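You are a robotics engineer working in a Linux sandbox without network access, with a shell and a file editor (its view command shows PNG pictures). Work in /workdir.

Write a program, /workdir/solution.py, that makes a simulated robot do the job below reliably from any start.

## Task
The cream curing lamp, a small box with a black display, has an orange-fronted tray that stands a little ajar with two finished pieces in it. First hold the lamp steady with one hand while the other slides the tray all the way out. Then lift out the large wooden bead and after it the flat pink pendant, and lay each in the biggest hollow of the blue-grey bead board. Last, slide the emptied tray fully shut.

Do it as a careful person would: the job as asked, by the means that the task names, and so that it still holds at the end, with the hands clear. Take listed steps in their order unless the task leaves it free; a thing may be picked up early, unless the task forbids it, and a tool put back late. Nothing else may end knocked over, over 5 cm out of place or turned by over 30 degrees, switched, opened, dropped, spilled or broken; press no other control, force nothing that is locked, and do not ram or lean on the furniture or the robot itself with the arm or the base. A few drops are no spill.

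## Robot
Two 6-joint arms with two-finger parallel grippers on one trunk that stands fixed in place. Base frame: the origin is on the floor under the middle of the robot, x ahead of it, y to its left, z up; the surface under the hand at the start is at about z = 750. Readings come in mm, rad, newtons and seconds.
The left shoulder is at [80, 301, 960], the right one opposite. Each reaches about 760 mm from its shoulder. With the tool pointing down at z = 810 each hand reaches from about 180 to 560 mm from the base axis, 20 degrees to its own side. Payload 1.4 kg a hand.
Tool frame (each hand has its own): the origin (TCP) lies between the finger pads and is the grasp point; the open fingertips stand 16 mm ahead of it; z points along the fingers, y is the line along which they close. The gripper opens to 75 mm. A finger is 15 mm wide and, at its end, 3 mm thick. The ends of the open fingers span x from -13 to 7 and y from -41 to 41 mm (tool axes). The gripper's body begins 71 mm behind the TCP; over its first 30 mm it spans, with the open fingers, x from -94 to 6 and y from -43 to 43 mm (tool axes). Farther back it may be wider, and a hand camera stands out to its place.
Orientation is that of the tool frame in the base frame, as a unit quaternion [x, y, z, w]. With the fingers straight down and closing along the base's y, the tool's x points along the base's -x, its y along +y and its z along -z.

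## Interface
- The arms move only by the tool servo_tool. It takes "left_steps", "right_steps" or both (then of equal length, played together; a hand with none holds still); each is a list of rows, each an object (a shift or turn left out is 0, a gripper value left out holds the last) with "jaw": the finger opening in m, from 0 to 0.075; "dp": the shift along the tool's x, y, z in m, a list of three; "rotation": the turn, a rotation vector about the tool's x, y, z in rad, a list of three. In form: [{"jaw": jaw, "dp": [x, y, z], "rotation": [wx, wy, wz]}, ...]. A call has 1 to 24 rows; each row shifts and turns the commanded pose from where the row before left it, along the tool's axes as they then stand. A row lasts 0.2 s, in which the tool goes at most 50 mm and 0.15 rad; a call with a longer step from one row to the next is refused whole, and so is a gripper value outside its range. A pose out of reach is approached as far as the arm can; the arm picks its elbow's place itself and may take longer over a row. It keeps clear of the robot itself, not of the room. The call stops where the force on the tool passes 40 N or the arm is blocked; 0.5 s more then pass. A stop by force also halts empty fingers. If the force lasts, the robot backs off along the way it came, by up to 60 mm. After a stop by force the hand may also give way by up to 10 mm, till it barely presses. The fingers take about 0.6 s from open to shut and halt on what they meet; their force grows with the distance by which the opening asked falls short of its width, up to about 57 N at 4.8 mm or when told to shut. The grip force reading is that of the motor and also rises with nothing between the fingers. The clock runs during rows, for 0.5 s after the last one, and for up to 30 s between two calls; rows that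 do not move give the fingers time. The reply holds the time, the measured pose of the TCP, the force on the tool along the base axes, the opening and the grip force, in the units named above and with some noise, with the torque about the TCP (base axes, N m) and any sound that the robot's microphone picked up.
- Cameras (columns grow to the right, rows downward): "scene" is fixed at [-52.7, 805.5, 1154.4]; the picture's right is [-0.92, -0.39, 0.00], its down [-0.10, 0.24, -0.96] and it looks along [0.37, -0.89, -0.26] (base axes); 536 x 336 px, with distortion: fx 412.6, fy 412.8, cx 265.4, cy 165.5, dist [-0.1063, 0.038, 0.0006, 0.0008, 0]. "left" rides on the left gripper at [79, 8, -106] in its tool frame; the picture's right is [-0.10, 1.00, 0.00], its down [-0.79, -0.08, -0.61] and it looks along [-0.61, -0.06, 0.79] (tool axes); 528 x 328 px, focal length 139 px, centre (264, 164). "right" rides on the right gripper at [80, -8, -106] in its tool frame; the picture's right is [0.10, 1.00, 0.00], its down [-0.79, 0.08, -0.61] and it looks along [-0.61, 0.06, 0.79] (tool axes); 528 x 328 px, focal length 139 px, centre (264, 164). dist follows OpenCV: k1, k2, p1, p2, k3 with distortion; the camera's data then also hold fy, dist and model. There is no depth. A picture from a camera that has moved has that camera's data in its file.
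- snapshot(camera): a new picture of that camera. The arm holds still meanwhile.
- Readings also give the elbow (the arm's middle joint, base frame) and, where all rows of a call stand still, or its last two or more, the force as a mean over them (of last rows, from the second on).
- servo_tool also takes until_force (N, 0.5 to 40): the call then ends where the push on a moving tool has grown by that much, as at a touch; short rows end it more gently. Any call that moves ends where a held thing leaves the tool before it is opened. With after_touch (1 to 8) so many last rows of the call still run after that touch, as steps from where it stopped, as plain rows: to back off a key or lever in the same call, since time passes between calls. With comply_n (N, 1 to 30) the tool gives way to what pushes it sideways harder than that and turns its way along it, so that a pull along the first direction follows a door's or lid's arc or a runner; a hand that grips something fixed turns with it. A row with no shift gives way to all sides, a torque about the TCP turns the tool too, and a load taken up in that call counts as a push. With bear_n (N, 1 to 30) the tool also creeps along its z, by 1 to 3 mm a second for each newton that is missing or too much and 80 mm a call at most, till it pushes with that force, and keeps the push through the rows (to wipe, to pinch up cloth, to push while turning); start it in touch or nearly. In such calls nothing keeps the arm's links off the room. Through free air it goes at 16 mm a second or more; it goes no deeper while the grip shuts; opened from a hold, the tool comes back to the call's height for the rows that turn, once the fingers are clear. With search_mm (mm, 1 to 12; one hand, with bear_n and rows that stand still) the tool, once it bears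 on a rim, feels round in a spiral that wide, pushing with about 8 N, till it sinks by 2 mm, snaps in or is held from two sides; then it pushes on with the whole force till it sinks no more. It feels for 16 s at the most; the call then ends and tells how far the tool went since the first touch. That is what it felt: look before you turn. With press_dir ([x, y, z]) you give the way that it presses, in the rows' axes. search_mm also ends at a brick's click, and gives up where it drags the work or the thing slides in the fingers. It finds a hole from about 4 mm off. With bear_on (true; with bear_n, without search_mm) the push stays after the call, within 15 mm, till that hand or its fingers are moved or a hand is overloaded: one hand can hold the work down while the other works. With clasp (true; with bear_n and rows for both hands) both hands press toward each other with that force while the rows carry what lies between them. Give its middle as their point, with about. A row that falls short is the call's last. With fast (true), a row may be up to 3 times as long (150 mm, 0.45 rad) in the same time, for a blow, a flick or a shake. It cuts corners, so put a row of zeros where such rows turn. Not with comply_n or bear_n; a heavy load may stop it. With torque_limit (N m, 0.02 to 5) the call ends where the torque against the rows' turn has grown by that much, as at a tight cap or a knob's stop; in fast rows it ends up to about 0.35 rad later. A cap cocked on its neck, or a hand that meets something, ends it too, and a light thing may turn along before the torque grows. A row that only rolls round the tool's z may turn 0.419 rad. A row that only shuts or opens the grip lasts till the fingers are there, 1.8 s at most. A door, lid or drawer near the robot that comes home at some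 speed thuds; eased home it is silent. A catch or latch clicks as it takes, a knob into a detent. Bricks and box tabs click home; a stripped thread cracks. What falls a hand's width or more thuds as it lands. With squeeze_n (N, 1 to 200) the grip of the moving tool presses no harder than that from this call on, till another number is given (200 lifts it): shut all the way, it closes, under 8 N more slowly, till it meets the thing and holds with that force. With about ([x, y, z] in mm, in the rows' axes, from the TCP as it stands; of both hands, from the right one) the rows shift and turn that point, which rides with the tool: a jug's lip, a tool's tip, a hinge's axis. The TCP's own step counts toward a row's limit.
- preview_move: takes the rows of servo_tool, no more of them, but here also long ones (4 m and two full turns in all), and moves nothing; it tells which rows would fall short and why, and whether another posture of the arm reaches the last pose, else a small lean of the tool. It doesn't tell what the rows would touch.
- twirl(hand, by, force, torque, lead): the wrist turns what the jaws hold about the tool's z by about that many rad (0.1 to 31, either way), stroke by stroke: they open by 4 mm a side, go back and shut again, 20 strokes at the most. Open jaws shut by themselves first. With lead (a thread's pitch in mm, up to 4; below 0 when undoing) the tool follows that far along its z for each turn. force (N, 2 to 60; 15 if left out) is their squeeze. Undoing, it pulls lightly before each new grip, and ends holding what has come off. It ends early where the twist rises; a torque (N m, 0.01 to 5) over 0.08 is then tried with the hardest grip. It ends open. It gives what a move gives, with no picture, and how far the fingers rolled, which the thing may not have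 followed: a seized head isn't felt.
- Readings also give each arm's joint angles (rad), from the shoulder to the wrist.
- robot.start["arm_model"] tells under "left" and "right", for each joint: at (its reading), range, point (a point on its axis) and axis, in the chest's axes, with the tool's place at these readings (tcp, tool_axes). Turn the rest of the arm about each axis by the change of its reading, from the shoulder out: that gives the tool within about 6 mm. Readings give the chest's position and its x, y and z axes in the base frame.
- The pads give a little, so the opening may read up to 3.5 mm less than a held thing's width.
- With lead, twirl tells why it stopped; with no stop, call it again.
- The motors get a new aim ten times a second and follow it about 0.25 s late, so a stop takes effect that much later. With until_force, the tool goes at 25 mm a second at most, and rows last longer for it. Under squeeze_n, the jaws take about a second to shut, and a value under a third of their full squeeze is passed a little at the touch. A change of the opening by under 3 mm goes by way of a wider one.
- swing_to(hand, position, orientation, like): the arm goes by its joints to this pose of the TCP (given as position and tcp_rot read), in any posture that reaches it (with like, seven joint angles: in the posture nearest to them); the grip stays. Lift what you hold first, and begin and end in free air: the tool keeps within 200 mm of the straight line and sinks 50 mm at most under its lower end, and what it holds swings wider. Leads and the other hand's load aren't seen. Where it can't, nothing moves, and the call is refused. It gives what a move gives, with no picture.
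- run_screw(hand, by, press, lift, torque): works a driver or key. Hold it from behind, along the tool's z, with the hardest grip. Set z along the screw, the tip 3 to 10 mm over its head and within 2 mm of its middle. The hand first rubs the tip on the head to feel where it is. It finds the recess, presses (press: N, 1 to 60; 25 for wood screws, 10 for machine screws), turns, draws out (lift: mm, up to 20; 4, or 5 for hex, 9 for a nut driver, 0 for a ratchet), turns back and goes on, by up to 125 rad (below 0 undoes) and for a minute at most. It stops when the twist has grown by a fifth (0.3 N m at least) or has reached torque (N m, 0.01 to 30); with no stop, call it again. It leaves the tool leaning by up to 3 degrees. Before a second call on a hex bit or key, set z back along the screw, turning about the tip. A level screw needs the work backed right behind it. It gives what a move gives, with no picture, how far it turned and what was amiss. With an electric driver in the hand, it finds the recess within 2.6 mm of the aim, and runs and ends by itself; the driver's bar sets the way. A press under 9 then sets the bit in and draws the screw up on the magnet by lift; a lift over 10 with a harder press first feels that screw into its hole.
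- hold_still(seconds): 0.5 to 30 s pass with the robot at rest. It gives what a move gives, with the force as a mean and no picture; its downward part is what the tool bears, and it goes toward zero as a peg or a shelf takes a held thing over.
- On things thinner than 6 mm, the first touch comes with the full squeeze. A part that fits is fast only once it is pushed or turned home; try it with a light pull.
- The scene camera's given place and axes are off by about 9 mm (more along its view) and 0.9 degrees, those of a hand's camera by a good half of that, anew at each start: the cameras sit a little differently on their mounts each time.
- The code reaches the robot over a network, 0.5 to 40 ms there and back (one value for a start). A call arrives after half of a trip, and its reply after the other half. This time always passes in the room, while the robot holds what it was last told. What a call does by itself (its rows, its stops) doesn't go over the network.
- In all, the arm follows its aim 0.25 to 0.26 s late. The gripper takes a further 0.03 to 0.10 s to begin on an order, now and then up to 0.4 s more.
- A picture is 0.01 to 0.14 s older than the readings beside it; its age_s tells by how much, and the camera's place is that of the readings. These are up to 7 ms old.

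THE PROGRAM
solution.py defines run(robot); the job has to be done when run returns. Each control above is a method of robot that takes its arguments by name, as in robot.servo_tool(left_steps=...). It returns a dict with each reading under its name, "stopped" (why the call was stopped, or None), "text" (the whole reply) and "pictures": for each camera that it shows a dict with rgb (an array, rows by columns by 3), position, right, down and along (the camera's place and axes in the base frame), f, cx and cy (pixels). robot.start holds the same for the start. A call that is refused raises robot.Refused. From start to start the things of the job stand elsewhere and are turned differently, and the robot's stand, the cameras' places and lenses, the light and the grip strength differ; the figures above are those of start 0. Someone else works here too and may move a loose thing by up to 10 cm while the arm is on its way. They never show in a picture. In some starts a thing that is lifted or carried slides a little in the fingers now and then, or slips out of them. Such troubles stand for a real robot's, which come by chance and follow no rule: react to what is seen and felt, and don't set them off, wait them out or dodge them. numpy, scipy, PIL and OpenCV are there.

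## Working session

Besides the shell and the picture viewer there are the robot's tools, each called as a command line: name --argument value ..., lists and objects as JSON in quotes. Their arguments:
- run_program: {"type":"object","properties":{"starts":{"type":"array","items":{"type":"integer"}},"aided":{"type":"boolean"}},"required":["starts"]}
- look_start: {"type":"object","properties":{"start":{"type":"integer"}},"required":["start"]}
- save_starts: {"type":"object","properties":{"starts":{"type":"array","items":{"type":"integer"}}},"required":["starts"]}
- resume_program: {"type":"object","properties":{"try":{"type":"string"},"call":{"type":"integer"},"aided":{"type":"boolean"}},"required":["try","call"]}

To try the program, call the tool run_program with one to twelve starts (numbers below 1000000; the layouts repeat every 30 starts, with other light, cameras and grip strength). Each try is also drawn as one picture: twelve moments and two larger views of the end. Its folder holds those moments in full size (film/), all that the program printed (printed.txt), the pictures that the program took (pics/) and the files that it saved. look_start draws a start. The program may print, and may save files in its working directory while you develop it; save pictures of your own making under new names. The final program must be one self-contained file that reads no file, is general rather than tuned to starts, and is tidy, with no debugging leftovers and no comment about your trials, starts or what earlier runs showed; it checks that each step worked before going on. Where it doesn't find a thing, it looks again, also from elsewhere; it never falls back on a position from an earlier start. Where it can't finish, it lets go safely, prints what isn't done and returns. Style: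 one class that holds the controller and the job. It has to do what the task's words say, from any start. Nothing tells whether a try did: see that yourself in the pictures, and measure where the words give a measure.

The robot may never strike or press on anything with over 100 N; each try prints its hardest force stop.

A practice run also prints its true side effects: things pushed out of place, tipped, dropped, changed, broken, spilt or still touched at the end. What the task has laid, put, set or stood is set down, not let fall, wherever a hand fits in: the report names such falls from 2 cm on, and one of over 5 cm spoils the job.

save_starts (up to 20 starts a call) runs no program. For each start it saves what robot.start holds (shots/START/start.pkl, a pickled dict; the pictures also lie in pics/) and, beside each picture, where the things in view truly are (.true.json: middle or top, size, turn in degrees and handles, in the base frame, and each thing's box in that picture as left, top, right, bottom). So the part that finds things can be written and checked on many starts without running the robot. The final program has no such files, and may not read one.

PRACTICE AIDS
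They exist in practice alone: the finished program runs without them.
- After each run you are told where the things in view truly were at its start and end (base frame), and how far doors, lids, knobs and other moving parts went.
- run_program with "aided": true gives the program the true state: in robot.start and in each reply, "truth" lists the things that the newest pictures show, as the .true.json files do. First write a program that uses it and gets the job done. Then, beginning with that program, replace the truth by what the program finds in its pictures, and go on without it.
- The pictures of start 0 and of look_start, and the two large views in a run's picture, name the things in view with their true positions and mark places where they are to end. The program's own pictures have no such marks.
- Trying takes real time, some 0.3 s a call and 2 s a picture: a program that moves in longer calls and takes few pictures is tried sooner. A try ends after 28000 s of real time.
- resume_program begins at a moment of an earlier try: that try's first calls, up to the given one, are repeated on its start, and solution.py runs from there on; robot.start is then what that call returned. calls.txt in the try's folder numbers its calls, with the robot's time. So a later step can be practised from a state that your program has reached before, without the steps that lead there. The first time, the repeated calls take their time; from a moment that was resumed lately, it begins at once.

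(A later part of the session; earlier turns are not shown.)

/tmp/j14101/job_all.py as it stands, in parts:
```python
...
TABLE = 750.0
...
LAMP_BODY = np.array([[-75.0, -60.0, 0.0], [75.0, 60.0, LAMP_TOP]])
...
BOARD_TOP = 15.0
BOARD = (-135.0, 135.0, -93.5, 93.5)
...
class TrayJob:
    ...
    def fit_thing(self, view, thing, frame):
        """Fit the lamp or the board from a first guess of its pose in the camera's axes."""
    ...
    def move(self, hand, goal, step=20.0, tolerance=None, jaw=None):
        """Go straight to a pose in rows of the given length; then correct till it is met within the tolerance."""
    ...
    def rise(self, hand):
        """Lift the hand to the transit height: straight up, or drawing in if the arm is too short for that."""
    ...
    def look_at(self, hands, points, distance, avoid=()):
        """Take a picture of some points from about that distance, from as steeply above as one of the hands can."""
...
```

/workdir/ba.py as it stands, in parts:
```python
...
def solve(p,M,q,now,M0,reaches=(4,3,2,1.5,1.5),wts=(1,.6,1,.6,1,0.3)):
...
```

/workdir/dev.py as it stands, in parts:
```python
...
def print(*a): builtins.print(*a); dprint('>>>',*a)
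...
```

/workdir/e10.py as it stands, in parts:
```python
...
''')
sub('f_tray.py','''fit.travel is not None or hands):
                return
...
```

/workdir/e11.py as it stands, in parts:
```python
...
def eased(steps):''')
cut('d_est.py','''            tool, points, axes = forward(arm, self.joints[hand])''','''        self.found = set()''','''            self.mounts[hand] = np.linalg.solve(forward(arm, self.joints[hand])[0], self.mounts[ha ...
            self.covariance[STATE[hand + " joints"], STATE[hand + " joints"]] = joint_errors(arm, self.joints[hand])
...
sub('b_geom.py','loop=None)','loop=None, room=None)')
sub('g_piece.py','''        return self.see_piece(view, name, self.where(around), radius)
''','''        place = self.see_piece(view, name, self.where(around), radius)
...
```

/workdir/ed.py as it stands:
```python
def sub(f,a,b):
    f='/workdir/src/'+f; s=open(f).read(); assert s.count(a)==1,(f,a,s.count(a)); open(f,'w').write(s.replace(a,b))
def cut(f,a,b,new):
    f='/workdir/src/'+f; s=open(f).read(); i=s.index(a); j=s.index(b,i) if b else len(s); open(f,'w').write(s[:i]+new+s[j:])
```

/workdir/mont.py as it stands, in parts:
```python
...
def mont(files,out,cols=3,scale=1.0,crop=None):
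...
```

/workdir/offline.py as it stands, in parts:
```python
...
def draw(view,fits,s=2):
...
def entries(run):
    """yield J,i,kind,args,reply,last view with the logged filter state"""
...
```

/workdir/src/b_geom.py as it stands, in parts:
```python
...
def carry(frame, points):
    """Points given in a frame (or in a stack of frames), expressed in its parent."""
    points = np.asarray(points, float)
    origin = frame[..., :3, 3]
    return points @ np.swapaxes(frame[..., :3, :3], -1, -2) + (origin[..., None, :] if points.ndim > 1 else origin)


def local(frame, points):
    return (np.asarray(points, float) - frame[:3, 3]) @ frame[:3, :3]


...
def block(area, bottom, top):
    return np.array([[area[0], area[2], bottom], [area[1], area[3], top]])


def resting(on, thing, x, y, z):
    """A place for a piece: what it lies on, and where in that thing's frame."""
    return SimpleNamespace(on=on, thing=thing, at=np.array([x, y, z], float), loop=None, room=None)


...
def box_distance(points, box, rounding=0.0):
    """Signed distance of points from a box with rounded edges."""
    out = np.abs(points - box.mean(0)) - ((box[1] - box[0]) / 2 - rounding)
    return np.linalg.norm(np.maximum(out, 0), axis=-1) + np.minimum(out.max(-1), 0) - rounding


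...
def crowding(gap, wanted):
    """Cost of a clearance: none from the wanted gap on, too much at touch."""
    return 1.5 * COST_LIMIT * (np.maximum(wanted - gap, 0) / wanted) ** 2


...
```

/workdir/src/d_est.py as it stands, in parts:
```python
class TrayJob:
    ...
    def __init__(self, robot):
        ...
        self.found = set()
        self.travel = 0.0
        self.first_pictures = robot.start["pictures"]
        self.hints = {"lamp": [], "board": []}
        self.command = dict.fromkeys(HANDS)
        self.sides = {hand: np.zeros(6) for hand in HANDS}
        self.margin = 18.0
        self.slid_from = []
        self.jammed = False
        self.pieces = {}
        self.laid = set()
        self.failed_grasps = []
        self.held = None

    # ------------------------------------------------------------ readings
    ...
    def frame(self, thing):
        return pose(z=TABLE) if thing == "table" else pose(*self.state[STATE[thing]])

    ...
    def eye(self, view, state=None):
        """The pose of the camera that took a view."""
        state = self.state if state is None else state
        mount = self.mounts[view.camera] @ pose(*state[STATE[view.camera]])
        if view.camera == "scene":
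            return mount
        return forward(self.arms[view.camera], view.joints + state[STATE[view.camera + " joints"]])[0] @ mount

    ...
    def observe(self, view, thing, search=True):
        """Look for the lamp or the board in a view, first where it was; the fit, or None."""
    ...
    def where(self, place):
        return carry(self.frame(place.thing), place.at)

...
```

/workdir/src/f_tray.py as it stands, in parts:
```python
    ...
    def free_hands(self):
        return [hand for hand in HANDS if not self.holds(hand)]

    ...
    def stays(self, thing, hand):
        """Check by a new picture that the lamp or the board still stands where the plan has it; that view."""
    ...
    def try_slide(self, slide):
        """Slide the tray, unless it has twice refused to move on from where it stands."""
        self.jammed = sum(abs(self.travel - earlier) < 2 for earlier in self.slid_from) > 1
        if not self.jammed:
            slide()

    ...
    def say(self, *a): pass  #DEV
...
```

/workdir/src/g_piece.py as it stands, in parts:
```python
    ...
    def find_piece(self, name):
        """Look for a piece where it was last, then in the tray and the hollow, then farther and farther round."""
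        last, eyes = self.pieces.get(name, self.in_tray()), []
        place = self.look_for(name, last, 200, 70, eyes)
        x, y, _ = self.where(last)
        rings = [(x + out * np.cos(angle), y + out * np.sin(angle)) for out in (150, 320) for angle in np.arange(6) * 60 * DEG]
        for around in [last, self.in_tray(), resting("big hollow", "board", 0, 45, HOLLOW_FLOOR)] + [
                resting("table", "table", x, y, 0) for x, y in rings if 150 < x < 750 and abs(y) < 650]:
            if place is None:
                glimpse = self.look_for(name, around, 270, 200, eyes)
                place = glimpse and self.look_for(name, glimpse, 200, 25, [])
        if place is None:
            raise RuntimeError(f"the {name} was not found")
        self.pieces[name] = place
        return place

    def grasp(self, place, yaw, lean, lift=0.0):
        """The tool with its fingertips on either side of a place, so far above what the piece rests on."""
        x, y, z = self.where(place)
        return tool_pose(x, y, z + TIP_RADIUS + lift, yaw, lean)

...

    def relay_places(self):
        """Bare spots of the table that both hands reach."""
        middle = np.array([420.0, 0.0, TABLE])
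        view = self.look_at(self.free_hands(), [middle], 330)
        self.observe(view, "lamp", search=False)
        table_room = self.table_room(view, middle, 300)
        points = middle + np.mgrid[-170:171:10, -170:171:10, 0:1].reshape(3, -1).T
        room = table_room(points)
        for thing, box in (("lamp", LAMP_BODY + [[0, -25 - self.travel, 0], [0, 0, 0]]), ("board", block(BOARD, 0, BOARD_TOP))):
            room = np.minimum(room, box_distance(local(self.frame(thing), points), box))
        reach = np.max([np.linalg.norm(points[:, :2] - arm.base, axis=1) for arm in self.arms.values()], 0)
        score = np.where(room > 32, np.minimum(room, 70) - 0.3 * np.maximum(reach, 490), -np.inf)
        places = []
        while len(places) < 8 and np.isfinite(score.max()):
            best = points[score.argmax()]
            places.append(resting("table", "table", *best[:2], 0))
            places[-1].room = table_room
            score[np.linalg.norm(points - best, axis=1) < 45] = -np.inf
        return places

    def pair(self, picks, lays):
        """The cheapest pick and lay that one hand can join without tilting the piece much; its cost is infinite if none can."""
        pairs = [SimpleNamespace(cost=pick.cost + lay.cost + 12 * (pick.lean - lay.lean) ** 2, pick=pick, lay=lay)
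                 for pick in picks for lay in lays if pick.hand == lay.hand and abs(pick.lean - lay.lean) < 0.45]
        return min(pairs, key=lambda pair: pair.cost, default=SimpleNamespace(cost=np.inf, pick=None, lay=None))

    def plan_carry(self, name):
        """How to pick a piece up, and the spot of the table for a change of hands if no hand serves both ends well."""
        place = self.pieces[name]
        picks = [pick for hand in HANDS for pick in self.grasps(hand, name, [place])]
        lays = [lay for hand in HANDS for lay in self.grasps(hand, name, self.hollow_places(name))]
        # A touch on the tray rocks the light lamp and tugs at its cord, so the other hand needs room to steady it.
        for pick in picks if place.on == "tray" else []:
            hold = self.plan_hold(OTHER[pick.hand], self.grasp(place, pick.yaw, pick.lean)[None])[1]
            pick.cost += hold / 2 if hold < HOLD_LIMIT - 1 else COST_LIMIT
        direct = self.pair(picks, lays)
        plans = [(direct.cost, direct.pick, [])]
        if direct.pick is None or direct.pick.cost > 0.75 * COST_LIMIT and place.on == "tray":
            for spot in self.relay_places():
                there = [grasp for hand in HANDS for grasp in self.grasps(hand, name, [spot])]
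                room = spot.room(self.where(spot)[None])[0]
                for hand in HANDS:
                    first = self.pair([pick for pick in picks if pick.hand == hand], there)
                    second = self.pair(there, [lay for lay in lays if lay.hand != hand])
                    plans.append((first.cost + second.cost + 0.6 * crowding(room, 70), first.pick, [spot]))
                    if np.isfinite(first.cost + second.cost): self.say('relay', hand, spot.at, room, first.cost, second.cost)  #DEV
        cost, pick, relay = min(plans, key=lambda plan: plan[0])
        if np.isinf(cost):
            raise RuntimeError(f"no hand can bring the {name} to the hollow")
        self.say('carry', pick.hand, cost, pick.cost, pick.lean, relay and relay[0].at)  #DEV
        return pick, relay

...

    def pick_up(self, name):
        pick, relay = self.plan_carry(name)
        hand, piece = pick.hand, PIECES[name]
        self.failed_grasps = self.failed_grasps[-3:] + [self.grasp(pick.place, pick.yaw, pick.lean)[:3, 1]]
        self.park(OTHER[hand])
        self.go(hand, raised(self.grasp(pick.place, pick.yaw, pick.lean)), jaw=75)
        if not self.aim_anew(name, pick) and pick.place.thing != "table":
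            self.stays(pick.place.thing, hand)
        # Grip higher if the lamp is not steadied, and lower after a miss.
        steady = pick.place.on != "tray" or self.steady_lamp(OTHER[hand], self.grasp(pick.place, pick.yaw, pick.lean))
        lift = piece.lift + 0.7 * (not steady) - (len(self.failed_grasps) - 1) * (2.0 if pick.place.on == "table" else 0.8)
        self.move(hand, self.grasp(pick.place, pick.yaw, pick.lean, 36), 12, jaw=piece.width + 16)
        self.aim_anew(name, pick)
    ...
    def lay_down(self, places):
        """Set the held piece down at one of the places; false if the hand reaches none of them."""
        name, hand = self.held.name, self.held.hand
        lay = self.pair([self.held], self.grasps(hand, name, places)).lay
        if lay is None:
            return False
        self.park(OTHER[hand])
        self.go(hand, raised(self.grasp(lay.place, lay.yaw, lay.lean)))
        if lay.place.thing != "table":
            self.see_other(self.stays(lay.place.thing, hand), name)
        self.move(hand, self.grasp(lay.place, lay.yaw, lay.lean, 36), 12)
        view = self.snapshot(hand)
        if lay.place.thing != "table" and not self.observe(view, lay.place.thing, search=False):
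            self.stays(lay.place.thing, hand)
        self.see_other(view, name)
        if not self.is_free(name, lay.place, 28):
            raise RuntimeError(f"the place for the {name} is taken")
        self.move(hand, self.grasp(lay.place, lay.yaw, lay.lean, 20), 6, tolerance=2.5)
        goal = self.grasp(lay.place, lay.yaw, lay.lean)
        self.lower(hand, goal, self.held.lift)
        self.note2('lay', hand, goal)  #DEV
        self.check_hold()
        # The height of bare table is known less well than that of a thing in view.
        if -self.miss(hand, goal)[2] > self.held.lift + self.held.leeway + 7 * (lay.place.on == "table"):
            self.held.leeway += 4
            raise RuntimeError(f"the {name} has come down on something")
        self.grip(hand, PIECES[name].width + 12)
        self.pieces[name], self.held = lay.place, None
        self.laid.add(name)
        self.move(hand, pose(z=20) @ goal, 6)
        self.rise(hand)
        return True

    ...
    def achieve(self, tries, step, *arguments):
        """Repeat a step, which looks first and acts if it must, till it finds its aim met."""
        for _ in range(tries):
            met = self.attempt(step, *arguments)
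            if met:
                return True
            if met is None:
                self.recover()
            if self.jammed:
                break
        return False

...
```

```bash
cd /workdir; cat > /tmp/e.py <<'EOF'
from ed import *
cut('g_piece.py','    def relay_places(self):','    def pair(self',
'''    def clearance(self, points):
        """How far spots of the table lie from the lamp and the board, and from where the table might end."""
        boxes = {"lamp": LAMP_BODY + [[0, -25 - self.travel, 0], [0, 0, 0]], "board": block(BOARD, 0, BOARD_TOP)}
        gaps = [box_distance(local(self.frame(thing), points), box) for thing, box in boxes.items()]
        # Glare can make the floor look like the table, so keep to what lies between and beyond these two.
        feet = np.vstack([carry(self.frame(thing), [(x, y, 0) for x in box[:, 0] for y in box[:, 1]])[:, :2]
                          for thing, box in dict(boxes, lamp=LAMP_BODY).items()])
        hull = cv2.convexHull(np.float32(np.r_[feet, feet + [300, 0]]))
        return np.min([*gaps, [60 + cv2.pointPolygonTest(hull, point, True) for point in points[:, :2].tolist()]], 0)

    def relay_places(self):
        """Bare spots of the table that both hands reach."""
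        middle, places, eyes = np.array([430.0, 0.0, TABLE]), [], []
        points = middle + np.mgrid[-180:151:10, -170:171:10, 0:1].reshape(3, -1).T
        reach = np.max([np.linalg.norm(points[:, :2] - arm.base, axis=1) for arm in self.arms.values()], 0)
        while len(places) < 4 and len(eyes) < 3:
            view = self.look_at(self.free_hands(), [middle], 330, eyes)
            eyes.append(self.eye(view)[:3, 3])
            self.observe(view, "lamp", search=False)
            table_room = self.table_room(view, middle, 300)
            room = np.minimum(table_room(points), self.clearance(points))
            score = np.where(room > 32, np.minimum(room, 70) - 0.3 * np.maximum(reach, 490), -np.inf)
            while len(places) < 8 and np.isfinite(score.max()):
                best = score.argmax()
                places.append(resting("table", "table", *points[best, :2], 0))
                places[-1].room, places[-1].cost = table_room, 0.6 * crowding(room[best], 70)
                score[np.linalg.norm(points - points[best], axis=1) < 45] = -np.inf
        return places

''')
sub('g_piece.py','''                room = spot.room(self.where(spot)[None])[0]
''','')
sub('g_piece.py','first.cost + second.cost + 0.6 * crowding(room, 70)','first.cost + second.cost + spot.cost')
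sub('g_piece.py',"self.say('relay', hand, spot.at, room,","self.say('relay', hand, spot.at, spot.cost,")
sub('g_piece.py','''        if lay.place.thing != "table" and not self.observe(view, lay.place.thing, search=False):
            self.stays(lay.place.thing, hand)
''','''        if lay.place.thing != "table" and not self.observe(view, lay.place.thing, search=False):
            # Little of an outline shows from close by, so make sure from higher up that nothing has been moved.
            self.rise(hand)
            view = self.stays(lay.place.thing, hand)
            self.move(hand, self.grasp(lay.place, lay.yaw, lay.lean, 36), 12)
''')
sub('g_piece.py','''        if lay is None:
            return False
''','''        if lay is None:
            return False
        self.note_try(lay)
''')
sub('g_piece.py','''        self.failed_grasps = self.failed_grasps[-3:] + [self.grasp(pick.place, pick.yaw, pick.lean)[:3, 1]]
''','''        self.note_try(pick)
''')
sub('g_piece.py','''    def pick_up(self, name):''','''    def note_try(self, way):
        """Remember how the fingers are turned, so that another heading is chosen should this one fail."""
        self.failed_grasps = self.failed_grasps[-3:] + [self.grasp(way.place, way.yaw, way.lean)[:3, 1]]

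    def pick_up(self, name):''')
sub('g_piece.py','''            self.held = None
            raise RuntimeError(f"the {held.name} slipped''','''            self.held, self.failed_grasps = None, []
            raise RuntimeError(f"the {held.name} slipped''')
sub('g_piece.py','''        self.pieces[name], self.held = lay.place, None
''','''        self.pieces[name], self.held, self.failed_grasps = lay.place, None, []
''')
sub('g_piece.py','''        if place is None:
            raise RuntimeError(f"the {name} was not found")''','''        if place is None:
            self.vain_searches += 1
            self.stuck = self.vain_searches > 2
            raise RuntimeError(f"the {name} was not found")''')
sub('g_piece.py','if self.jammed:','if self.stuck:')
sub('f_tray.py','self.jammed = sum','self.stuck = sum')
sub('f_tray.py','if not self.jammed:','if not self.stuck:')
sub('d_est.py','''        self.jammed = False
''','''        self.vain_searches = 0
        self.stuck = False
''')
EOF
cat ed.py; cp /tmp/e.py e_tmp.py; python3 e_tmp.py; sed -n 30,62p src/b_geom.py; grep -n jammed src/*.py dev.py; sh mk.sh m1.py; cat br.sh; cat dev.py
```

```text
def sub(f,a,b):
    f='/workdir/src/'+f; s=open(f).read(); assert s.count(a)==1,(f,a,s.count(a)); open(f,'w').write(s.replace(a,b))
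def cut(f,a,b,new):
    f='/workdir/src/'+f; s=open(f).read(); i=s.index(a); j=s.index(b,i) if b else len(s); open(f,'w').write(s[:i]+new+s[j:])


def carry(frame, points):
    """Points given in a frame (or in a stack of frames), expressed in its parent."""
    points = np.asarray(points, float)
    origin = frame[..., :3, 3]
    return points @ np.swapaxes(frame[..., :3, :3], -1, -2) + (origin[..., None, :] if points.ndim > 1 else origin)


def local(frame, points):
    return (np.asarray(points, float) - frame[:3, 3]) @ frame[:3, :3]


def wrap(angle):
    return (angle + np.pi) % (2 * np.pi) - np.pi


def within(area, x, y, grow=0.0):
    return (x > area[0] - grow) & (x < area[1] + grow) & (y > area[2] - grow) & (y < area[3] + grow)


def block(area, bottom, top):
    return np.array([[area[0], area[2], bottom], [area[1], area[3], top]])


def resting(on, thing, x, y, z):
    """A place for a piece: what it lies on, and where in that thing's frame."""
    return SimpleNamespace(on=on, thing=thing, at=np.array([x, y, z], float), loop=None, room=None)


def slid(box, travel):
    return box - [0.0, travel, 0.0]

# run, from log index, to log index
grep -v " see \|lower \|bend\|relay\|steady" runs/$1/dev.txt | sed "s/ \['.*//; s/miss(lamp axes)/m/" | awk -v a=$2 -v b=$3 '{ if (match($0,/^\[[0-9]+/)) i=substr($0,2,RLENGTH-1)+0; if (i>=a && i<=b) print }' | cut -c1-150


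import pickle, traceback, builtins
np.set_printoptions(suppress=True, precision=1, linewidth=200)
DEVLOG=open('dev.txt','w')
def dprint(*a): builtins.print(*a,file=DEVLOG,flush=True)
def print(*a): builtins.print(*a); dprint('>>>',*a)
class Logged:
    def __init__(s, r): s.r=r; s.start=r.start; s.Refused=r.Refused; s.log=[('start',{},r.start)]; s.truth={}; s.moves=[]; s.now=[]; s.take(r.start)
    def take(s,r):
        if r.get('pictures'): s.now=r.get('truth',[]) or []
        for t in r.get('truth',[]) or []: s.truth[t['name']]=t
    def __getattr__(s,n):
        def f(**k):
            r=getattr(s.r,n)(**k); s.log.append((n,k,r)); s.take(r)
            if r.get('stopped') or 'sound' in r['text'] or 'short' in r['text']: dprint('  !!',len(s.log)-1,n,r.get('stopped'),[l for l in r['text'].split('\n') if not l.startswith(('left_','right_','chest','time','truth'))][:4])
            return r
        return f
class DevJob(TrayJob):
    def say(s,*a): dprint('[%d t%.0f]'%(len(s.robot.log)-1,s.readings['time_s']),*[round(float(x),1) if isinstance(x,float) else x for x in a])
    def snap(s): return {'state':s.state.copy(),'travel':s.travel,'cov':s.covariance.copy(),'found':set(s.found)}
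    def note(s,view,thing,fit):
        s.say('see',view.camera,thing,'OK' if fit else '--',' '.join('%.2f/%d/%.2f/d%.0f%s'%(f.quality,f.support,f.likeness,f.d2,'g'*int(f.grazing)) for f in s.fits if f is fit or f is s.fits[0]),*(('trav',fit and fit.travel and float(fit.travel),s.robot.truth.get('uv lamp tray',{}).get('now')) if thing=='lamp' else ()))
        s.robot.log.append(('state',{'thing':thing,'ok':bool(fit)},s.snap()))
    def note2(s,tag,hand,goal):
        s.say(tag,hand,'miss(lamp axes)',s.miss(hand,goal)@s.frame('lamp')[:3,:3],'F',np.array(s.readings[hand+'_contact_force'])@s.frame('lamp')[:3,:3],'slant',slant(goal)/DEG,'w',s.jaws[hand])
        s.robot.log.append(('note',{'tag':tag,'hand':hand},{'goal':goal,'tool':s.tool(hand),**s.snap()}))
    def note4(s,hand,before,path,slack):
        s.robot.moves.append(dict(i=len(s.robot.log)-1,hand=hand,q0=before[0],c0=before[1],s0=before[2],path=path,slack=slack,q=s.joints[hand],c=s.command[hand],s=s.sides[hand],off=s.offsets(hand).copy(),held=bool(s.holds(hand)),lamp=s.frame('lamp')))
    def note3(s,view,name,place,places,near,radius):
        T=[np.array(t['centre']) for t in s.robot.now if t['name']==('large wooden bead' if name=='bead' else 'resin pendant')]
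        e=min([s.where(place)-t for t in T],key=np.linalg.norm) if place and T else None
        sh=[' '.join('%.2f'%x for x in h[1:]) for h in getattr(view,'shapes',[]) if h[0]==name]
        s.say('piece',view.camera,name,*((place.on,place.at,'loop',place.loop and place.loop/DEG,'err',e,len(places)) if place else ('--',)),sh[:3])
        s.robot.log.append(('piece',{'name':name,'near':near,'radius':radius,'place':place and vars(place).copy()},s.snap()))
def run(robot):
    R=Logged(robot); J=DevJob(R)
    try: dev_main(J)
    except Exception: print(traceback.format_exc())
    finally: pickle.dump(R.log,open('log.pkl','wb')); pickle.dump(R.moves,open('moves.pkl','wb'))
```

run_program --starts '[343,345,307,312]' --aided true

```text
start 343: the program ran to its end; ended at 468 s after 235 calls; force stops 0; side effects: uv lamp plug tipped; uv lamp plug was pushed out of place; picture: runs/064_start343/film.png
truly, at the start (base frame, mm): uv resin lamp middle [386.0, 127.0, 790.0], turned 141.0 degrees; uv lamp tray middle [412.0, 160.0, 768.0], slid to 20.0 (shut 0.0, open 95.0); large wooden bead middle [429.0, 146.0, 771.0], turned 141.0 degrees; near bead board big well top [559.0, -220.0, 754.0], turned 175.0 degrees; resin pendant middle [397.0, 165.0, 766.0], turned 141.0 degrees; uv lamp start key middle [373.0, 175.0, 829.0], slid to -0.0 (shut 0.0, open 2.0); uv resin lamp plug middle [385.0, -9.0, 771.0], turned -90.0 degrees; uv resin lamp cord middle [398.0, 9.0, 772.0]; clear elastic spool middle [467.0, -149.0, 770.0], turned 175.0 degrees; near bead board middle [563.0, -175.0, 757.0], turned 175.0 degrees; resin pendant middle [613.0, 255.0, 752.0], turned -60.0 degrees; metal bangle middle [625.0, 160.0, 753.0], turned -90.0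 degrees; resin pendant middle [623.0, 289.0, 752.0], turned -85.0 degrees
truly, at the end (base frame, mm): uv resin lamp middle [385.0, 127.0, 790.0], turned 141.0 degrees; uv lamp tray middle [402.0, 148.0, 768.0], slid to 4.7 (shut 0.0, open 95.0); large wooden bead middle [536.0, -218.0, 761.0], turned 103.0 degrees; near bead board big well top [559.0, -220.0, 754.0], turned 175.0 degrees; resin pendant middle [576.0, -221.0, 756.0], turned -16.0 degrees; uv lamp start key middle [373.0, 175.0, 829.0], slid to -0.0 (shut 0.0, open 2.0); clear elastic spool middle [467.0, -149.0, 770.0], turned 175.0 degrees; lid middle [605.0, -575.0, 815.0], turned -90.0 degrees; hair claw jaw middle [626.0, -426.0, 767.0], turned to -0.0 degrees (shut 0.0, open 38.0); jar of blue pony beads middle [605.0, -575.0, 784.0], turned -90.0 degrees; resin pendant middle [623.0, 289.0, 752.0], turned -85.0 degrees; resin pendant middle [613.0, 255.0, 752.0], turned -60.0 degrees
truly, parts that move: uv lamp tray slides from 0 (shut) to 95 (open) mm: 20 at the start, 4.2 to 95 on the way, 4.7 at the end; uv lamp start key slides from 0 (shut) to 2 (open) mm: -0 at the start, -0 to -0 on the way, -0 at the end; dial turns from 0 (shut) to 355 (open) degrees: 0 at the start, 0 to 0 on the way, 0 at the end; hair claw jaw turns from 0 (shut) to 38 (open) degrees: -0 at the start, -0 to -0 on the way, -0 at the end; cleaner start key slides from 0 (shut) to 2 (open) mm: -0 at the start, -0 to -0 on the way, -0 at the end; cleaner lid turns from 0 (shut) to 102 (open) degrees: -0 at the start, -0 to -0 on the way, -0 at the end
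Not done: shut the tray; see that the bead still lies in the big hollow; see that the pendant still lies in the big hollow.

start 345: the program ran to its end; ended at 362 s after 185 calls; force stops 0; side effects: none; picture: runs/064_start345/film.png
truly, at the start (base frame, mm): uv resin lamp middle [288.0, 51.0, 790.0], turned 173.0 degrees; uv lamp tray middle [293.0, 93.0, 768.0], slid to 20.1 (shut 0.0, open 95.0); large wooden bead middle [315.0, 90.0, 771.0], turned 172.0 degrees; near bead board big well top [457.0, -191.0, 754.0], turned -173.0 degrees; resin pendant middle [278.0, 89.0, 766.0], turned 172.0 degrees; uv lamp start key middle [252.0, 86.0, 829.0], slid to -0.0 (shut 0.0, open 2.0); uv resin lamp plug middle [382.0, -6.0, 778.0], turned -103.0 degrees; clear elastic spool middle [352.0, -140.0, 770.0], turned -173.0 degrees; uv resin lamp cord middle [359.0, -25.0, 763.0]; near bead board middle [452.0, -146.0, 757.0], turned -173.0 degrees; metal bangle middle [525.0, 260.0, 753.0], turned -90.0 degrees; resin pendant middle [513.0, 354.0, 752.0], turned -60.0 degrees; resin pendant middle [523.0, 389.0, 752.0], turned -85.0 degrees; white triangle scoop middle [540.0, -92.0, 770.0], turned 33.0 degrees; cleaner start key middle [675.0, 258.0, 801.0], slid to -0.0 (shut 0.0, open 2.0); hair claw jaw middle [526.0, -326.0, 767.0], turned to -0.0 degrees (shut 0.0, open 38.0)
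truly, at the end (base frame, mm): uv resin lamp middle [289.0, 50.0, 790.0], turned 173.0 degrees; uv lamp tray middle [292.0, 72.0, 768.0], slid to -0.0 (shut 0.0, open 95.0); large wooden bead middle [440.0, -198.0, 761.0], turned 128.0 degrees; near bead board big well top [458.0, -191.0, 754.0], turned -173.0 degrees; resin pendant middle [486.0, -190.0, 756.0], turned -127.0 degrees; lid middle [505.0, -475.0, 815.0], turned -90.0 degrees; lid middle [505.0, -550.0, 815.0], turned -90.0 degrees; jar of blue pony beads middle [505.0, -475.0, 784.0], turned -90.0 degrees; resin pendant middle [513.0, 354.0, 752.0], turned -60.0 degrees; jar of lilac round beads middle [505.0, -550.0, 784.0], turned -90.0 degrees; resin pendant middle [523.0, 389.0, 752.0], turned -85.0 degrees; hair claw jaw middle [526.0, -326.0, 767.0], turned to -0.0 degrees (shut 0.0, open 38.0); uv lamp start key middle [253.0, 85.0, 829.0], slid to -0.0 (shut 0.0, open 2.0); clear elastic spool middle [353.0, -141.0, 770.0], turned -173.0 degrees; orange segment hair claw middle [527.0, -323.0, 757.0], turned -90.0 degrees; cotton drawstring pouch middle [535.0, -333.0, 752.0], its own corners [[474.0, -286.0, 756.0], [476.0, -384.0, 756.0], [587.0, -384.0, 750.0], [592.0, -295.0, 752.0]], 100% lying open
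truly, parts that move: uv lamp tray slides from 0 (shut) to 95 (open) mm: 20.1 at the start, -0 to 95 on the way, -0 at the end; uv lamp start key slides from 0 (shut) to 2 (open) mm: -0 at the start, -0 to -0 on the way, -0 at the end; cleaner start key slides from 0 (shut) to 2 (open) mm: -0 at the start, -0 to -0 on the way, -0 at the end; hair claw jaw turns from 0 (shut) to 38 (open) degrees: -0 at the start, -0 to -0 on the way, -0 at the end; dial turns from 0 (shut) to 355 (open) degrees: 0 at the start, 0 to 0 on the way, 0 at the end
The job is done.

start 307: the program ran to its end; ended at 469 s after 242 calls; force stops 0; side effects: none; picture: runs/064_start307/film.png
truly, at the start (base frame, mm): uv resin lamp middle [556.0, 127.0, 790.0], turned -127.0 degrees; uv lamp tray middle [522.0, 153.0, 768.0], slid to 20.0 (shut 0.0, open 95.0); large wooden bead middle [535.0, 170.0, 771.0], turned -127.0 degrees; near bead board big well top [614.0, -147.0, 754.0], turned -135.0 degrees; resin pendant middle [517.0, 138.0, 766.0], turned -127.0 degrees; uv lamp start key middle [508.0, 113.0, 829.0], slid to -0.0 (shut 0.0, open 2.0); hair claw jaw middle [425.0, -249.0, 767.0], turned to -0.0 degrees (shut 0.0, open 38.0); clear elastic spool middle [500.0, -173.0, 770.0], turned -135.0 degrees; orange segment hair claw middle [427.0, -247.0, 757.0], turned -135.0 degrees; cotton drawstring pouch middle [426.0, -260.0, 752.0], its own corners [[416.0, -184.0, 756.0], [348.0, -255.0, 756.0], [427.0, -333.0, 750.0], [494.0, -274.0, 752.0]], 100% lying open; lid middle [304.0, -339.0, 815.0], turned -135.0 degrees; jar of blue pony beads middle [304.0, -339.0, 784.0], turned -135.0 degrees; pouch drawstring middle [494.0, -257.0, 753.0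]; near bead board middle [582.0, -116.0, 757.0], turned -135.0 degrees; pouch drawstring middle [407.0, -331.0, 752.0]; lid middle [251.0, -392.0, 815.0], turned -135.0 degrees
truly, at the end (base frame, mm): uv resin lamp middle [556.0, 127.0, 790.0], turned -127.0 degrees; uv lamp tray middle [538.0, 141.0, 768.0], slid to -0.0 (shut 0.0, open 95.0); large wooden bead middle [591.0, -169.0, 761.0], turned 125.0 degrees; near bead board big well top [614.0, -147.0, 754.0], turned -135.0 degrees; resin pendant middle [612.0, -143.0, 756.0], turned 157.0 degrees; lid middle [251.0, -392.0, 815.0], turned -135.0 degrees; lid middle [304.0, -339.0, 815.0], turned -135.0 degrees; jar of lilac round beads middle [251.0, -392.0, 784.0], turned -135.0 degrees; jar of blue pony beads middle [304.0, -339.0, 784.0], turned -135.0 degrees; teaspoon middle [318.0, -410.0, 757.0], turned -131.0 degrees; kitchen scale middle [184.0, -559.0, 759.0], turned -135.0 degrees; kitchen scale tare button middle [84.0, -537.0, 769.0], slid to -0.0 (shut 0.0, open 2.0); pouch drawstring middle [407.0, -331.0, 752.0]; lid middle [368.0, -658.0, 815.0], turned -135.0 degrees; brown bead strand middle [460.0, -390.0, 760.0]; jade bead strand middle [431.0, -545.0, 760.0]
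truly, parts that move: uv lamp tray slides from 0 (shut) to 95 (open) mm: 20 at the start, -0 to 95 on the way, -0 at the end; uv lamp start key slides from 0 (shut) to 2 (open) mm: -0 at the start, -0 to -0 on the way, -0 at the end; hair claw jaw turns from 0 (shut) to 38 (open) degrees: -0 at the start, -0 to -0 on the way, -0 at the end; cleaner start key slides from 0 (shut) to 2 (open) mm: -0 at the start, -0 to -0 on the way, -0 at the end; tweezer arm turns from 0 (shut) to 8 (open) degrees: -0 at the start, -0 to -0 on the way, -0 at the end; kitchen scale tare button slides from 0 (shut) to 2 (open) mm: -0 at the start, -0 to -0 on the way, -0 at the end
Trouble: the pendant is no longer where it was.
The job is done.

start 312: the program ran to its end; ended at 547 s after 276 calls; force stops 0; side effects: none; picture: runs/064_start312/film.png
truly, at the start (base frame, mm): uv resin lamp middle [586.0, 96.0, 790.0], turned -151.0 degrees; uv lamp tray middle [566.0, 132.0, 768.0], slid to 20.0 (shut 0.0, open 95.0); large wooden bead middle [585.0, 143.0, 771.0], turned -151.0 degrees; near bead board big well top [573.0, -206.0, 754.0], turned -39.0 degrees; resin pendant middle [555.0, 121.0, 766.0], turned -151.0 degrees; uv lamp start key middle [537.0, 103.0, 829.0], slid to -0.0 (shut 0.0, open 2.0); white triangle scoop middle [445.0, -213.0, 770.0], turned 167.0 degrees; near bead board middle [545.0, -240.0, 757.0], turned -39.0 degrees; hair claw jaw middle [425.0, -390.0, 767.0], turned to -0.0 degrees (shut 0.0, open 38.0); orange segment hair claw middle [427.0, -389.0, 757.0], turned -135.0 degrees
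truly, at the end (base frame, mm): uv resin lamp middle [586.0, 96.0, 790.0], turned -151.0 degrees; uv lamp tray middle [576.0, 115.0, 768.0], slid to -0.0 (shut 0.0, open 95.0); large wooden bead middle [556.0, -194.0, 761.0], turned 118.0 degrees; near bead board big well top [573.0, -206.0, 754.0], turned -39.0 degrees; resin pendant middle [582.0, -222.0, 756.0], turned 137.0 degrees; lid middle [304.0, -481.0, 815.0], turned -135.0 degrees; lid middle [251.0, -534.0, 815.0], turned -135.0 degrees; jar of blue pony beads middle [304.0, -481.0, 784.0], turned -135.0 degrees; jar of lilac round beads middle [251.0, -534.0, 784.0], turned -135.0 degrees; teaspoon middle [318.0, -551.0, 757.0], turned -131.0 degrees; hair claw jaw middle [425.0, -390.0, 767.0], turned to -0.0 degrees (shut 0.0, open 38.0); cotton drawstring pouch middle [426.0, -402.0, 752.0], its own corners [[416.0, -325.0, 756.0], [348.0, -396.0, 756.0], [427.0, -475.0, 750.0], [494.0, -415.0, 752.0]], 100% lying open; orange segment hair claw middle [427.0, -389.0, 757.0], turned -135.0 degrees; kitchen scale middle [184.0, -700.0, 759.0], turned -135.0 degrees; white triangle scoop middle [445.0, -213.0, 770.0], turned 167.0 degrees; kitchen scale tare button middle [84.0, -678.0, 769.0], slid to -0.0 (shut 0.0, open 2.0)
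truly, parts that move: uv lamp tray slides from 0 (shut) to 95 (open) mm: 20 at the start, -0 to 95 on the way, -0 at the end; uv lamp start key slides from 0 (shut) to 2 (open) mm: -0 at the start, -0 to -0 on the way, -0 at the end; hair claw jaw turns from 0 (shut) to 38 (open) degrees: -0 at the start, -0 to -0 on the way, -0 at the end; tweezer arm turns from 0 (shut) to 8 (open) degrees: -0 at the start, -0 to -0 on the way, -0 at the end; cleaner start key slides from 0 (shut) to 2 (open) mm: -0 at the start, -0 to -0 on the way, -0 at the end; kitchen scale tare button slides from 0 (shut) to 2 (open) mm: -0 at the start, -0 to -0 on the way, -0 at the end
Trouble: the lamp is not to be seen where it was.
The job is done.
```

```bash
cd /workdir; grep -n -B8 -A3 ">>> Trouble" runs/064_start307/dev.txt | cut -c1-170; echo; grep -n -B8 -A3 ">>> Trouble" runs/064_start312/dev.txt | cut -c1-170; grep -h "carry" runs/064_*/dev.txt; grep "see right board" runs/064_start345/dev.txt
```

```text
90-[235 t304] lay left miss(lamp axes) [ 0.4  1.8 -1.6] F [-0.6  7.6  0.8] slant 17.2 w 25.8
91-[241 t313] see left lamp -- 0.00/0/0.00/d0 trav None 95.0
92-[242 t313] see left board OK 0.91/47/0.58/d6
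93-[243 t313] piece left bead big hollow [32.9 46.3  4. ] loop None err [-2.3  5.  -7.1] 1 ['0.38 -0.10 1.12 1.00 0.00 0.17 0.21', '0.10 0.01 0.84 0.38 0.00 0.04 0.09', '
94-[244 t313] piece left pendant table [448.5   8.3   0. ] loop 290.0 err [-8.5  6.3 -2. ] 1 ['0.33 -0.01 1.12 1.00 0.00 0.25 0.01']
95-[245 t313] carry right 1.6 0.9 0.4 []
96-[251 t332] piece right pendant table [447.   15.2   0. ] loop 290.0 err [-10.   13.2  -2. ] 1 ['0.30 -0.02 1.03 1.00 0.03 0.22 0.02']
97-[255 t337] piece right pendant -- []
98:>>> Trouble: the pendant is no longer where it was.
99-[262 t346] see right lamp OK 0.95/79/0.85/d9 trav 97.7 95.0
100-[263 t346] see right board -- 1.00/7/0.00/d3
101-[264 t346] piece right bead -- []

121-[321 t425] piece right pendant big hollow [17.1 42.7  4. ] loop 270.0 err [ 6.2 15.5 -2.6] 1 ['0.31 -0.10 1.18 1.00 0.01 0.24 0.02']
122-[327 t439] see left lamp OK 0.70/61/0.85/d9 trav None 93.8
123-[331 t446] see left lamp OK 0.56/49/0.95/d4 trav 96.5 93.8
124-[332 t446] shut plan 0.6 left [-19.6  42.7  -3.1   0.2  -0.3  -0.   -0. ]
125-[332 t446] shut plan 14.6 right [48.  39.9 -1.1 -0.2 -0.5 -0.2 -0.2]
126-[334 t451] see left lamp -- 0.51/45/0.93/d7 trav None 93.8
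127-[336 t451] see scene lamp -- 1.00/5/0.00/d0 trav None 93.8
128-[338 t451] see right lamp -- 0.00/0/0.00/d0 trav None 93.8
129:>>> Trouble: the lamp is not to be seen where it was.
130-[344 t459] see left lamp OK 0.64/56/0.90/d3 trav None 93.8
131-[348 t465] see left lamp OK 0.55/48/0.96/d3 trav 97.0 93.8
132-[349 t465] shut plan 0.5 left [-21.6  39.2  -3.1   0.1  -0.3   0.    0.1]
[69 t98] carry left 2.8 1.7 0.1 [450.   0.   0.]
[128 t160] carry right 1.7 1.3 0.3 []
[191 t244] carry left 3.8 2.6 0.3 [450.  10.   0.]
[245 t313] carry right 1.6 0.9 0.4 []
[266 t346] carry right 1.0 0.3 0.4 []
[88 t141] carry left 1.9 1.3 0.2 [460. -10.   0.]
[150 t220] carry right 0.3 0.1 0.3 []
[206 t289] carry left 2.8 2.1 0.3 [460. -10.   0.]
[265 t361] carry right 0.6 0.3 0.3 []
[71 t111] carry left 2.8 0.3 0.3 [480.   0.   0.]
[128 t176] carry right 0.8 0.7 0.3 []
[184 t247] carry left 3.0 1.4 0.3 [500.  10.   0.]
[241 t317] carry right 0.8 0.5 0.4 []
[64 t82] carry left 3.3 0.7 0.3 []
[144 t188] carry left 2.0 1.3 0.3 [470.  30.   0.]
[197 t253] carry right 1.9 1.8 0.3 []
[4 t0] see right board OK 0.80/65/0.42/d0
[12 t11] see right board OK 0.51/44/0.44/d44 0.94/82/0.60/d8
[130 t170] see right board OK 0.90/73/0.61/d5
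[221 t288] see right board OK 0.81/54/0.49/d7
[225 t290] see right board -- 0.63/38/0.53/d4
[228 t292] see right board OK 0.81/54/0.49/d2
[244 t310] see right board OK 0.82/75/0.58/d4
[271 t355] see right board OK 0.90/71/0.61/d5
[277 t357] see right board OK 0.88/61/0.66/d3
```

```bash
cd /workdir; cat > t83.py <<'EOF'
from offline import *
ims=[]
for run,idx in (('064_start312',(331,334)),('064_start307',(251,255))):
    for J,i,n,k,r,v in entries(run):
        if i+1 in idx or i in idx:
            pass
        if n in('state','piece') and i-1 in idx:
            fits=[]
            if n=='state':
                f=J.fit_thing(v,'lamp',np.linalg.solve(J.eye(v),J.frame('lamp'))); fits=[('lamp',f)]; print(f.quality,f.support,f.expected)
            ims.append(draw(v,fits,1.7 if 0 else 2))
mont(ims,'/tmp/m.png',2,0.9)
EOF
python3 t83.py
```

```text
0.5610859728506786 49.599999999999994 88.4
0.5124434389140271 45.3 88.4
```

View /tmp/m.png

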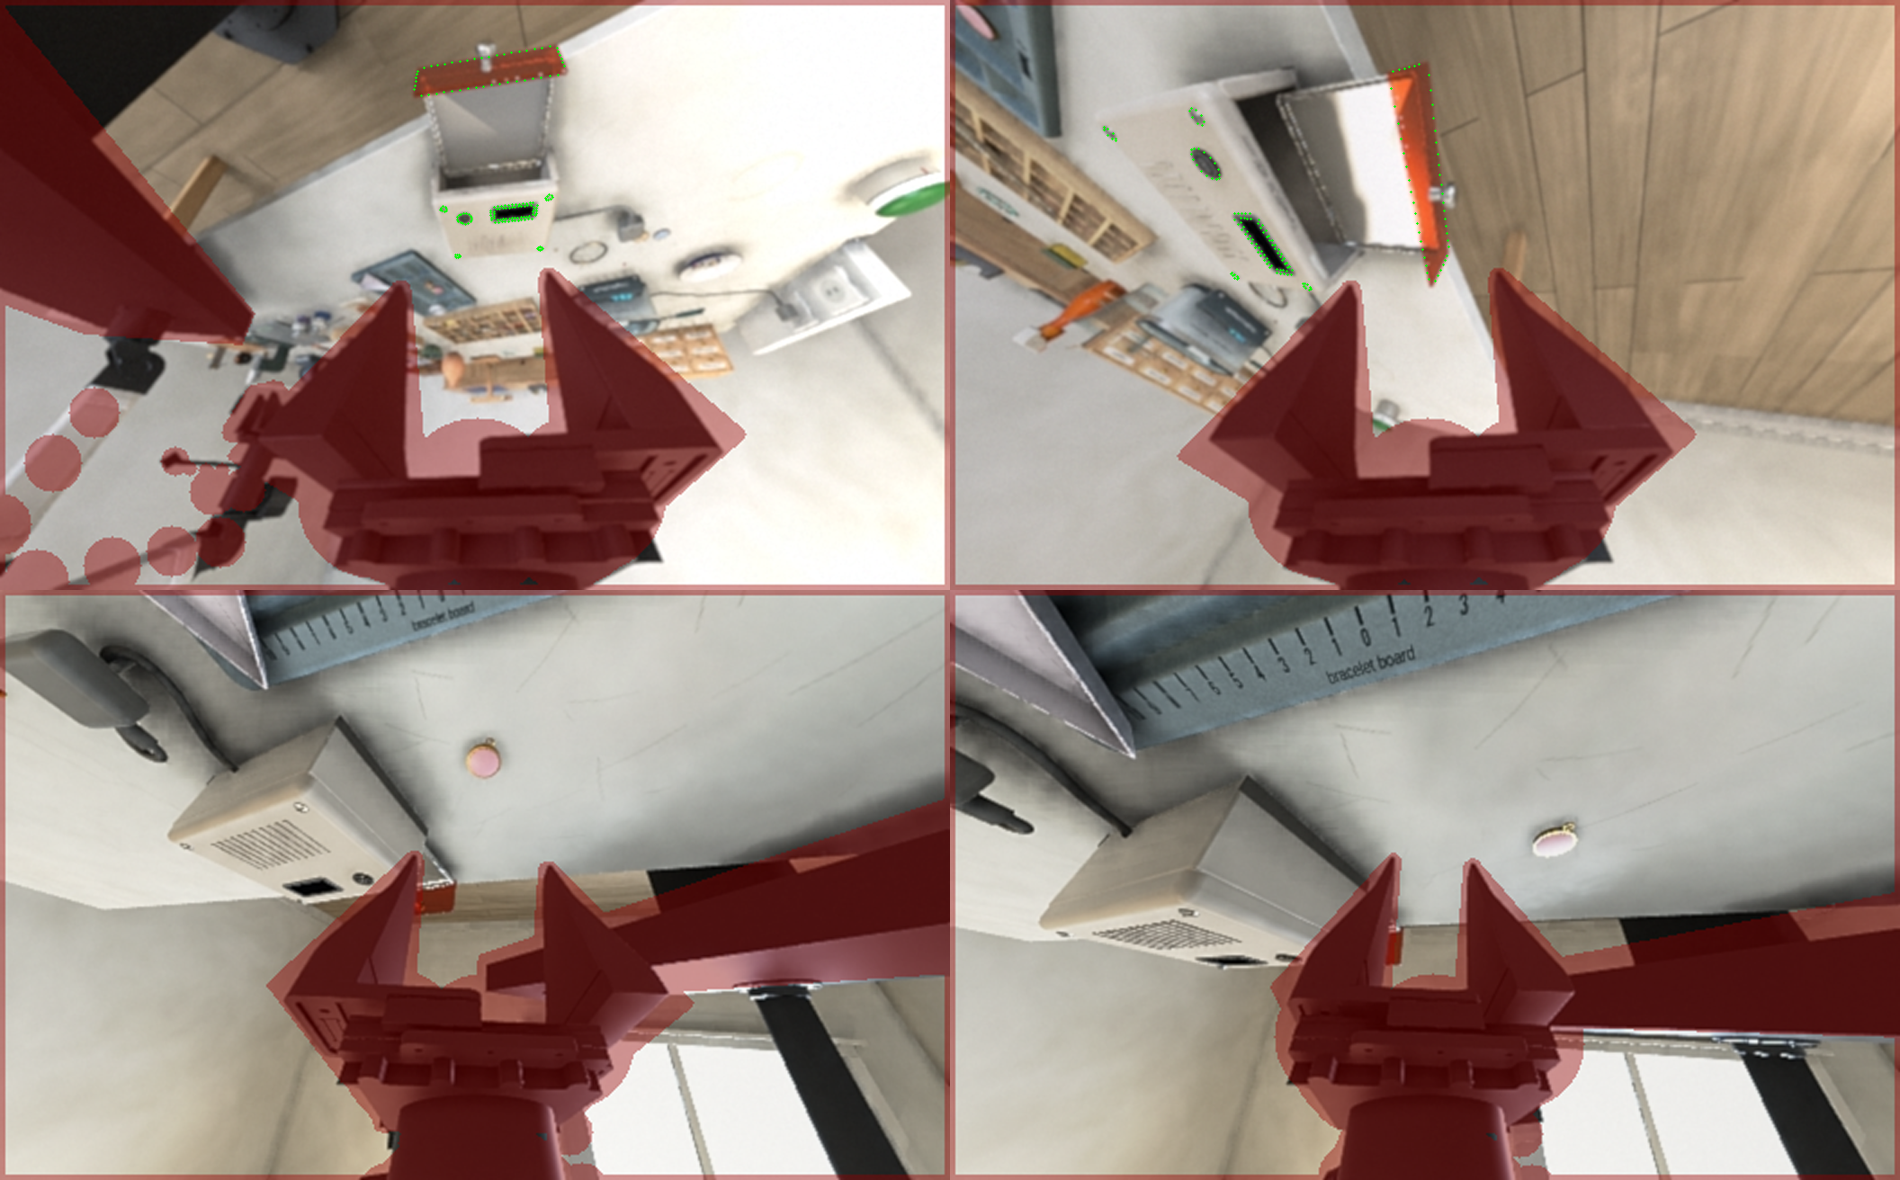

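```bash
cd /workdir; python3 - <<'EOF'
import glob,re,collections
rows=[]
for f in sorted(glob.glob('runs/0[4-6]*/dev.txt')):
    for l in open(f):
        m=re.match(r'\[(\d+) t\d+\] see (\w+) (\w+) (OK|--) ([\d.]+)/(\d+)/(-?[\d.]+)/d(\d+)(g?)',l)
        if m: rows.append((f.split('/')[1],int(m[1]),m[2],m[3],m[4],float(m[5]),int(m[6]),float(m[7]),int(m[8]),m[9]))
print(len(rows))
print('lamp rejected with likeness>0.8')
for r in rows:
    if r[3]=='lamp' and r[4]=='--' and r[7]>0.8 and r[6]>25: print(r)
print('lamp ok low')
print(collections.Counter(round(r[5]*20)/20 for r in rows if r[3]=='lamp' and r[4]=='OK' and r[2]!='scene').most_common())
print('board rejected')
for r in rows:
    if r[3]=='board' and r[4]=='--' and r[7]>0.4 and r[6]>28 and not r[9]: print(r)
EOF
```

```text
1389
lamp rejected with likeness>0.8
('050_start315', 2, 'left', 'lamp', '--', 0.46, 39, 0.92, 0, '')
('050_start320', 2, 'left', 'lamp', '--', 0.68, 37, 0.91, 2, '')
('051_start314', 282, 'right', 'lamp', '--', 0.48, 29, 0.85, 2, 'g')
('051_start323', 278, 'right', 'lamp', '--', 0.61, 38, 0.84, 11, '')
('052_start303', 80, 'left', 'lamp', '--', 0.54, 45, 0.9, 6, '')
('052_start307', 178, 'right', 'lamp', '--', 0.68, 60, 0.87, 3, 'g')
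('052_start307', 335, 'right', 'lamp', '--', 0.67, 56, 0.86, 3, 'g')
('052_start314', 209, 'right', 'lamp', '--', 0.53, 44, 0.89, 2, 'g')
('052_start314', 302, 'right', 'lamp', '--', 0.56, 47, 0.83, 58, 'g')
('052_start316', 0, 'scene', 'lamp', '--', 0.8, 70, 0.83, 0, 'g')
('052_start328', 89, 'left', 'lamp', '--', 0.78, 63, 0.82, 2, 'g')
('064_start307', 176, 'right', 'lamp', '--', 0.63, 56, 0.84, 3, 'g')
('064_start307', 314, 'right', 'lamp', '--', 0.65, 57, 0.82, 6, 'g')
('064_start312', 65, 'left', 'lamp', '--', 0.54, 47, 0.95, 9, '')
('064_start312', 209, 'left', 'lamp', '--', 0.54, 40, 0.95, 4, '')
('064_start312', 334, 'left', 'lamp', '--', 0.51, 45, 0.93, 7, '')
('064_start343', 1, 'right', 'lamp', '--', 0.56, 32, 0.94, 3, '')
('064_start345', 243, 'right', 'lamp', '--', 0.67, 28, 0.87, 3, '')
lamp ok low
[(0.95, 253), (0.9, 107), (0.85, 64), (0.8, 51), (1.0, 46), (0.75, 44), (0.7, 33), (0.65, 19), (0.6, 10), (0.55, 8), (0.05, 5), (0.1, 5), (0.15, 5), (0.35, 4), (0.2, 4), (0.3, 3), (0.5, 2), (0.25, 1), (0.45, 1)]
board rejected
('043_start12', 4, 'right', 'board', '--', 0.9, 50, 0.46, 0, '')
('043_start12', 367, 'right', 'board', '--', 0.63, 48, 0.63, 4, '')
('043_start12', 369, 'right', 'board', '--', 0.61, 47, 0.62, 4, '')
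('050_start302', 309, 'right', 'board', '--', 0.69, 48, 0.5, 5, '')
('050_start302', 311, 'right', 'board', '--', 0.7, 49, 0.5, 5, '')
('050_start315', 139, 'left', 'board', '--', 0.59, 41, 0.48, 1, '')
('050_start315', 195, 'left', 'board', '--', 0.54, 44, 0.48, 5, '')
('050_start315', 226, 'right', 'board', '--', 0.66, 39, 0.51, 8, '')
('050_start315', 228, 'right', 'board', '--', 0.66, 39, 0.51, 8, '')
('050_start320', 3, 'scene', 'board', '--', 0.89, 44, 0.52, 0, '')
('050_start320', 143, 'right', 'board', '--', 0.62, 37, 0.53, 3, '')
('050_start320', 145, 'right', 'board', '--', 0.63, 37, 0.53, 4, '')
('052_start302', 328, 'right', 'board', '--', 0.7, 49, 0.49, 15, '')
('052_start303', 106, 'left', 'board', '--', 0.64, 47, 0.46, 20, '')
('052_start303', 108, 'left', 'board', '--', 0.67, 50, 0.45, 18, '')
('052_start303', 185, 'left', 'board', '--', 0.57, 39, 0.45, 3, '')
('052_start303', 188, 'left', 'board', '--', 0.6, 41, 0.45, 4, '')
('052_start307', 277, 'right', 'board', '--', 0.62, 45, 0.45, 1, '')
('052_start307', 280, 'right', 'board', '--', 0.62, 45, 0.45, 1, '')
('052_start314', 186, 'right', 'board', '--', 0.61, 45, 0.45, 10, '')
('052_start314', 189, 'right', 'board', '--', 0.63, 46, 0.45, 9, '')
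('052_start324', 108, 'left', 'board', '--', 0.63, 49, 0.54, 11, '')
('052_start324', 110, 'left', 'board', '--', 0.64, 50, 0.55, 13, '')
('052_start324', 130, 'left', 'board', '--', 0.55, 45, 0.58, 3, '')
('052_start324', 174, 'left', 'board', '--', 0.61, 49, 0.49, 3, '')
('052_start324', 180, 'left', 'board', '--', 0.69, 49, 0.48, 7, '')
('052_start324', 183, 'left', 'board', '--', 0.69, 50, 0.48, 6, '')
('052_start324', 206, 'left', 'board', '--', 0.63, 50, 0.49, 4, '')
('064_start307', 295, 'right', 'board', '--', 0.69, 51, 0.45, 2, '')
('064_start312', 296, 'right', 'board', '--', 0.59, 44, 0.6, 1, '')
('064_start343', 5, 'left', 'board', '--', 0.69, 43, 0.47, 1, '')
('064_start345', 225, 'right', 'board', '--', 0.63, 38, 0.53, 4, '')
```

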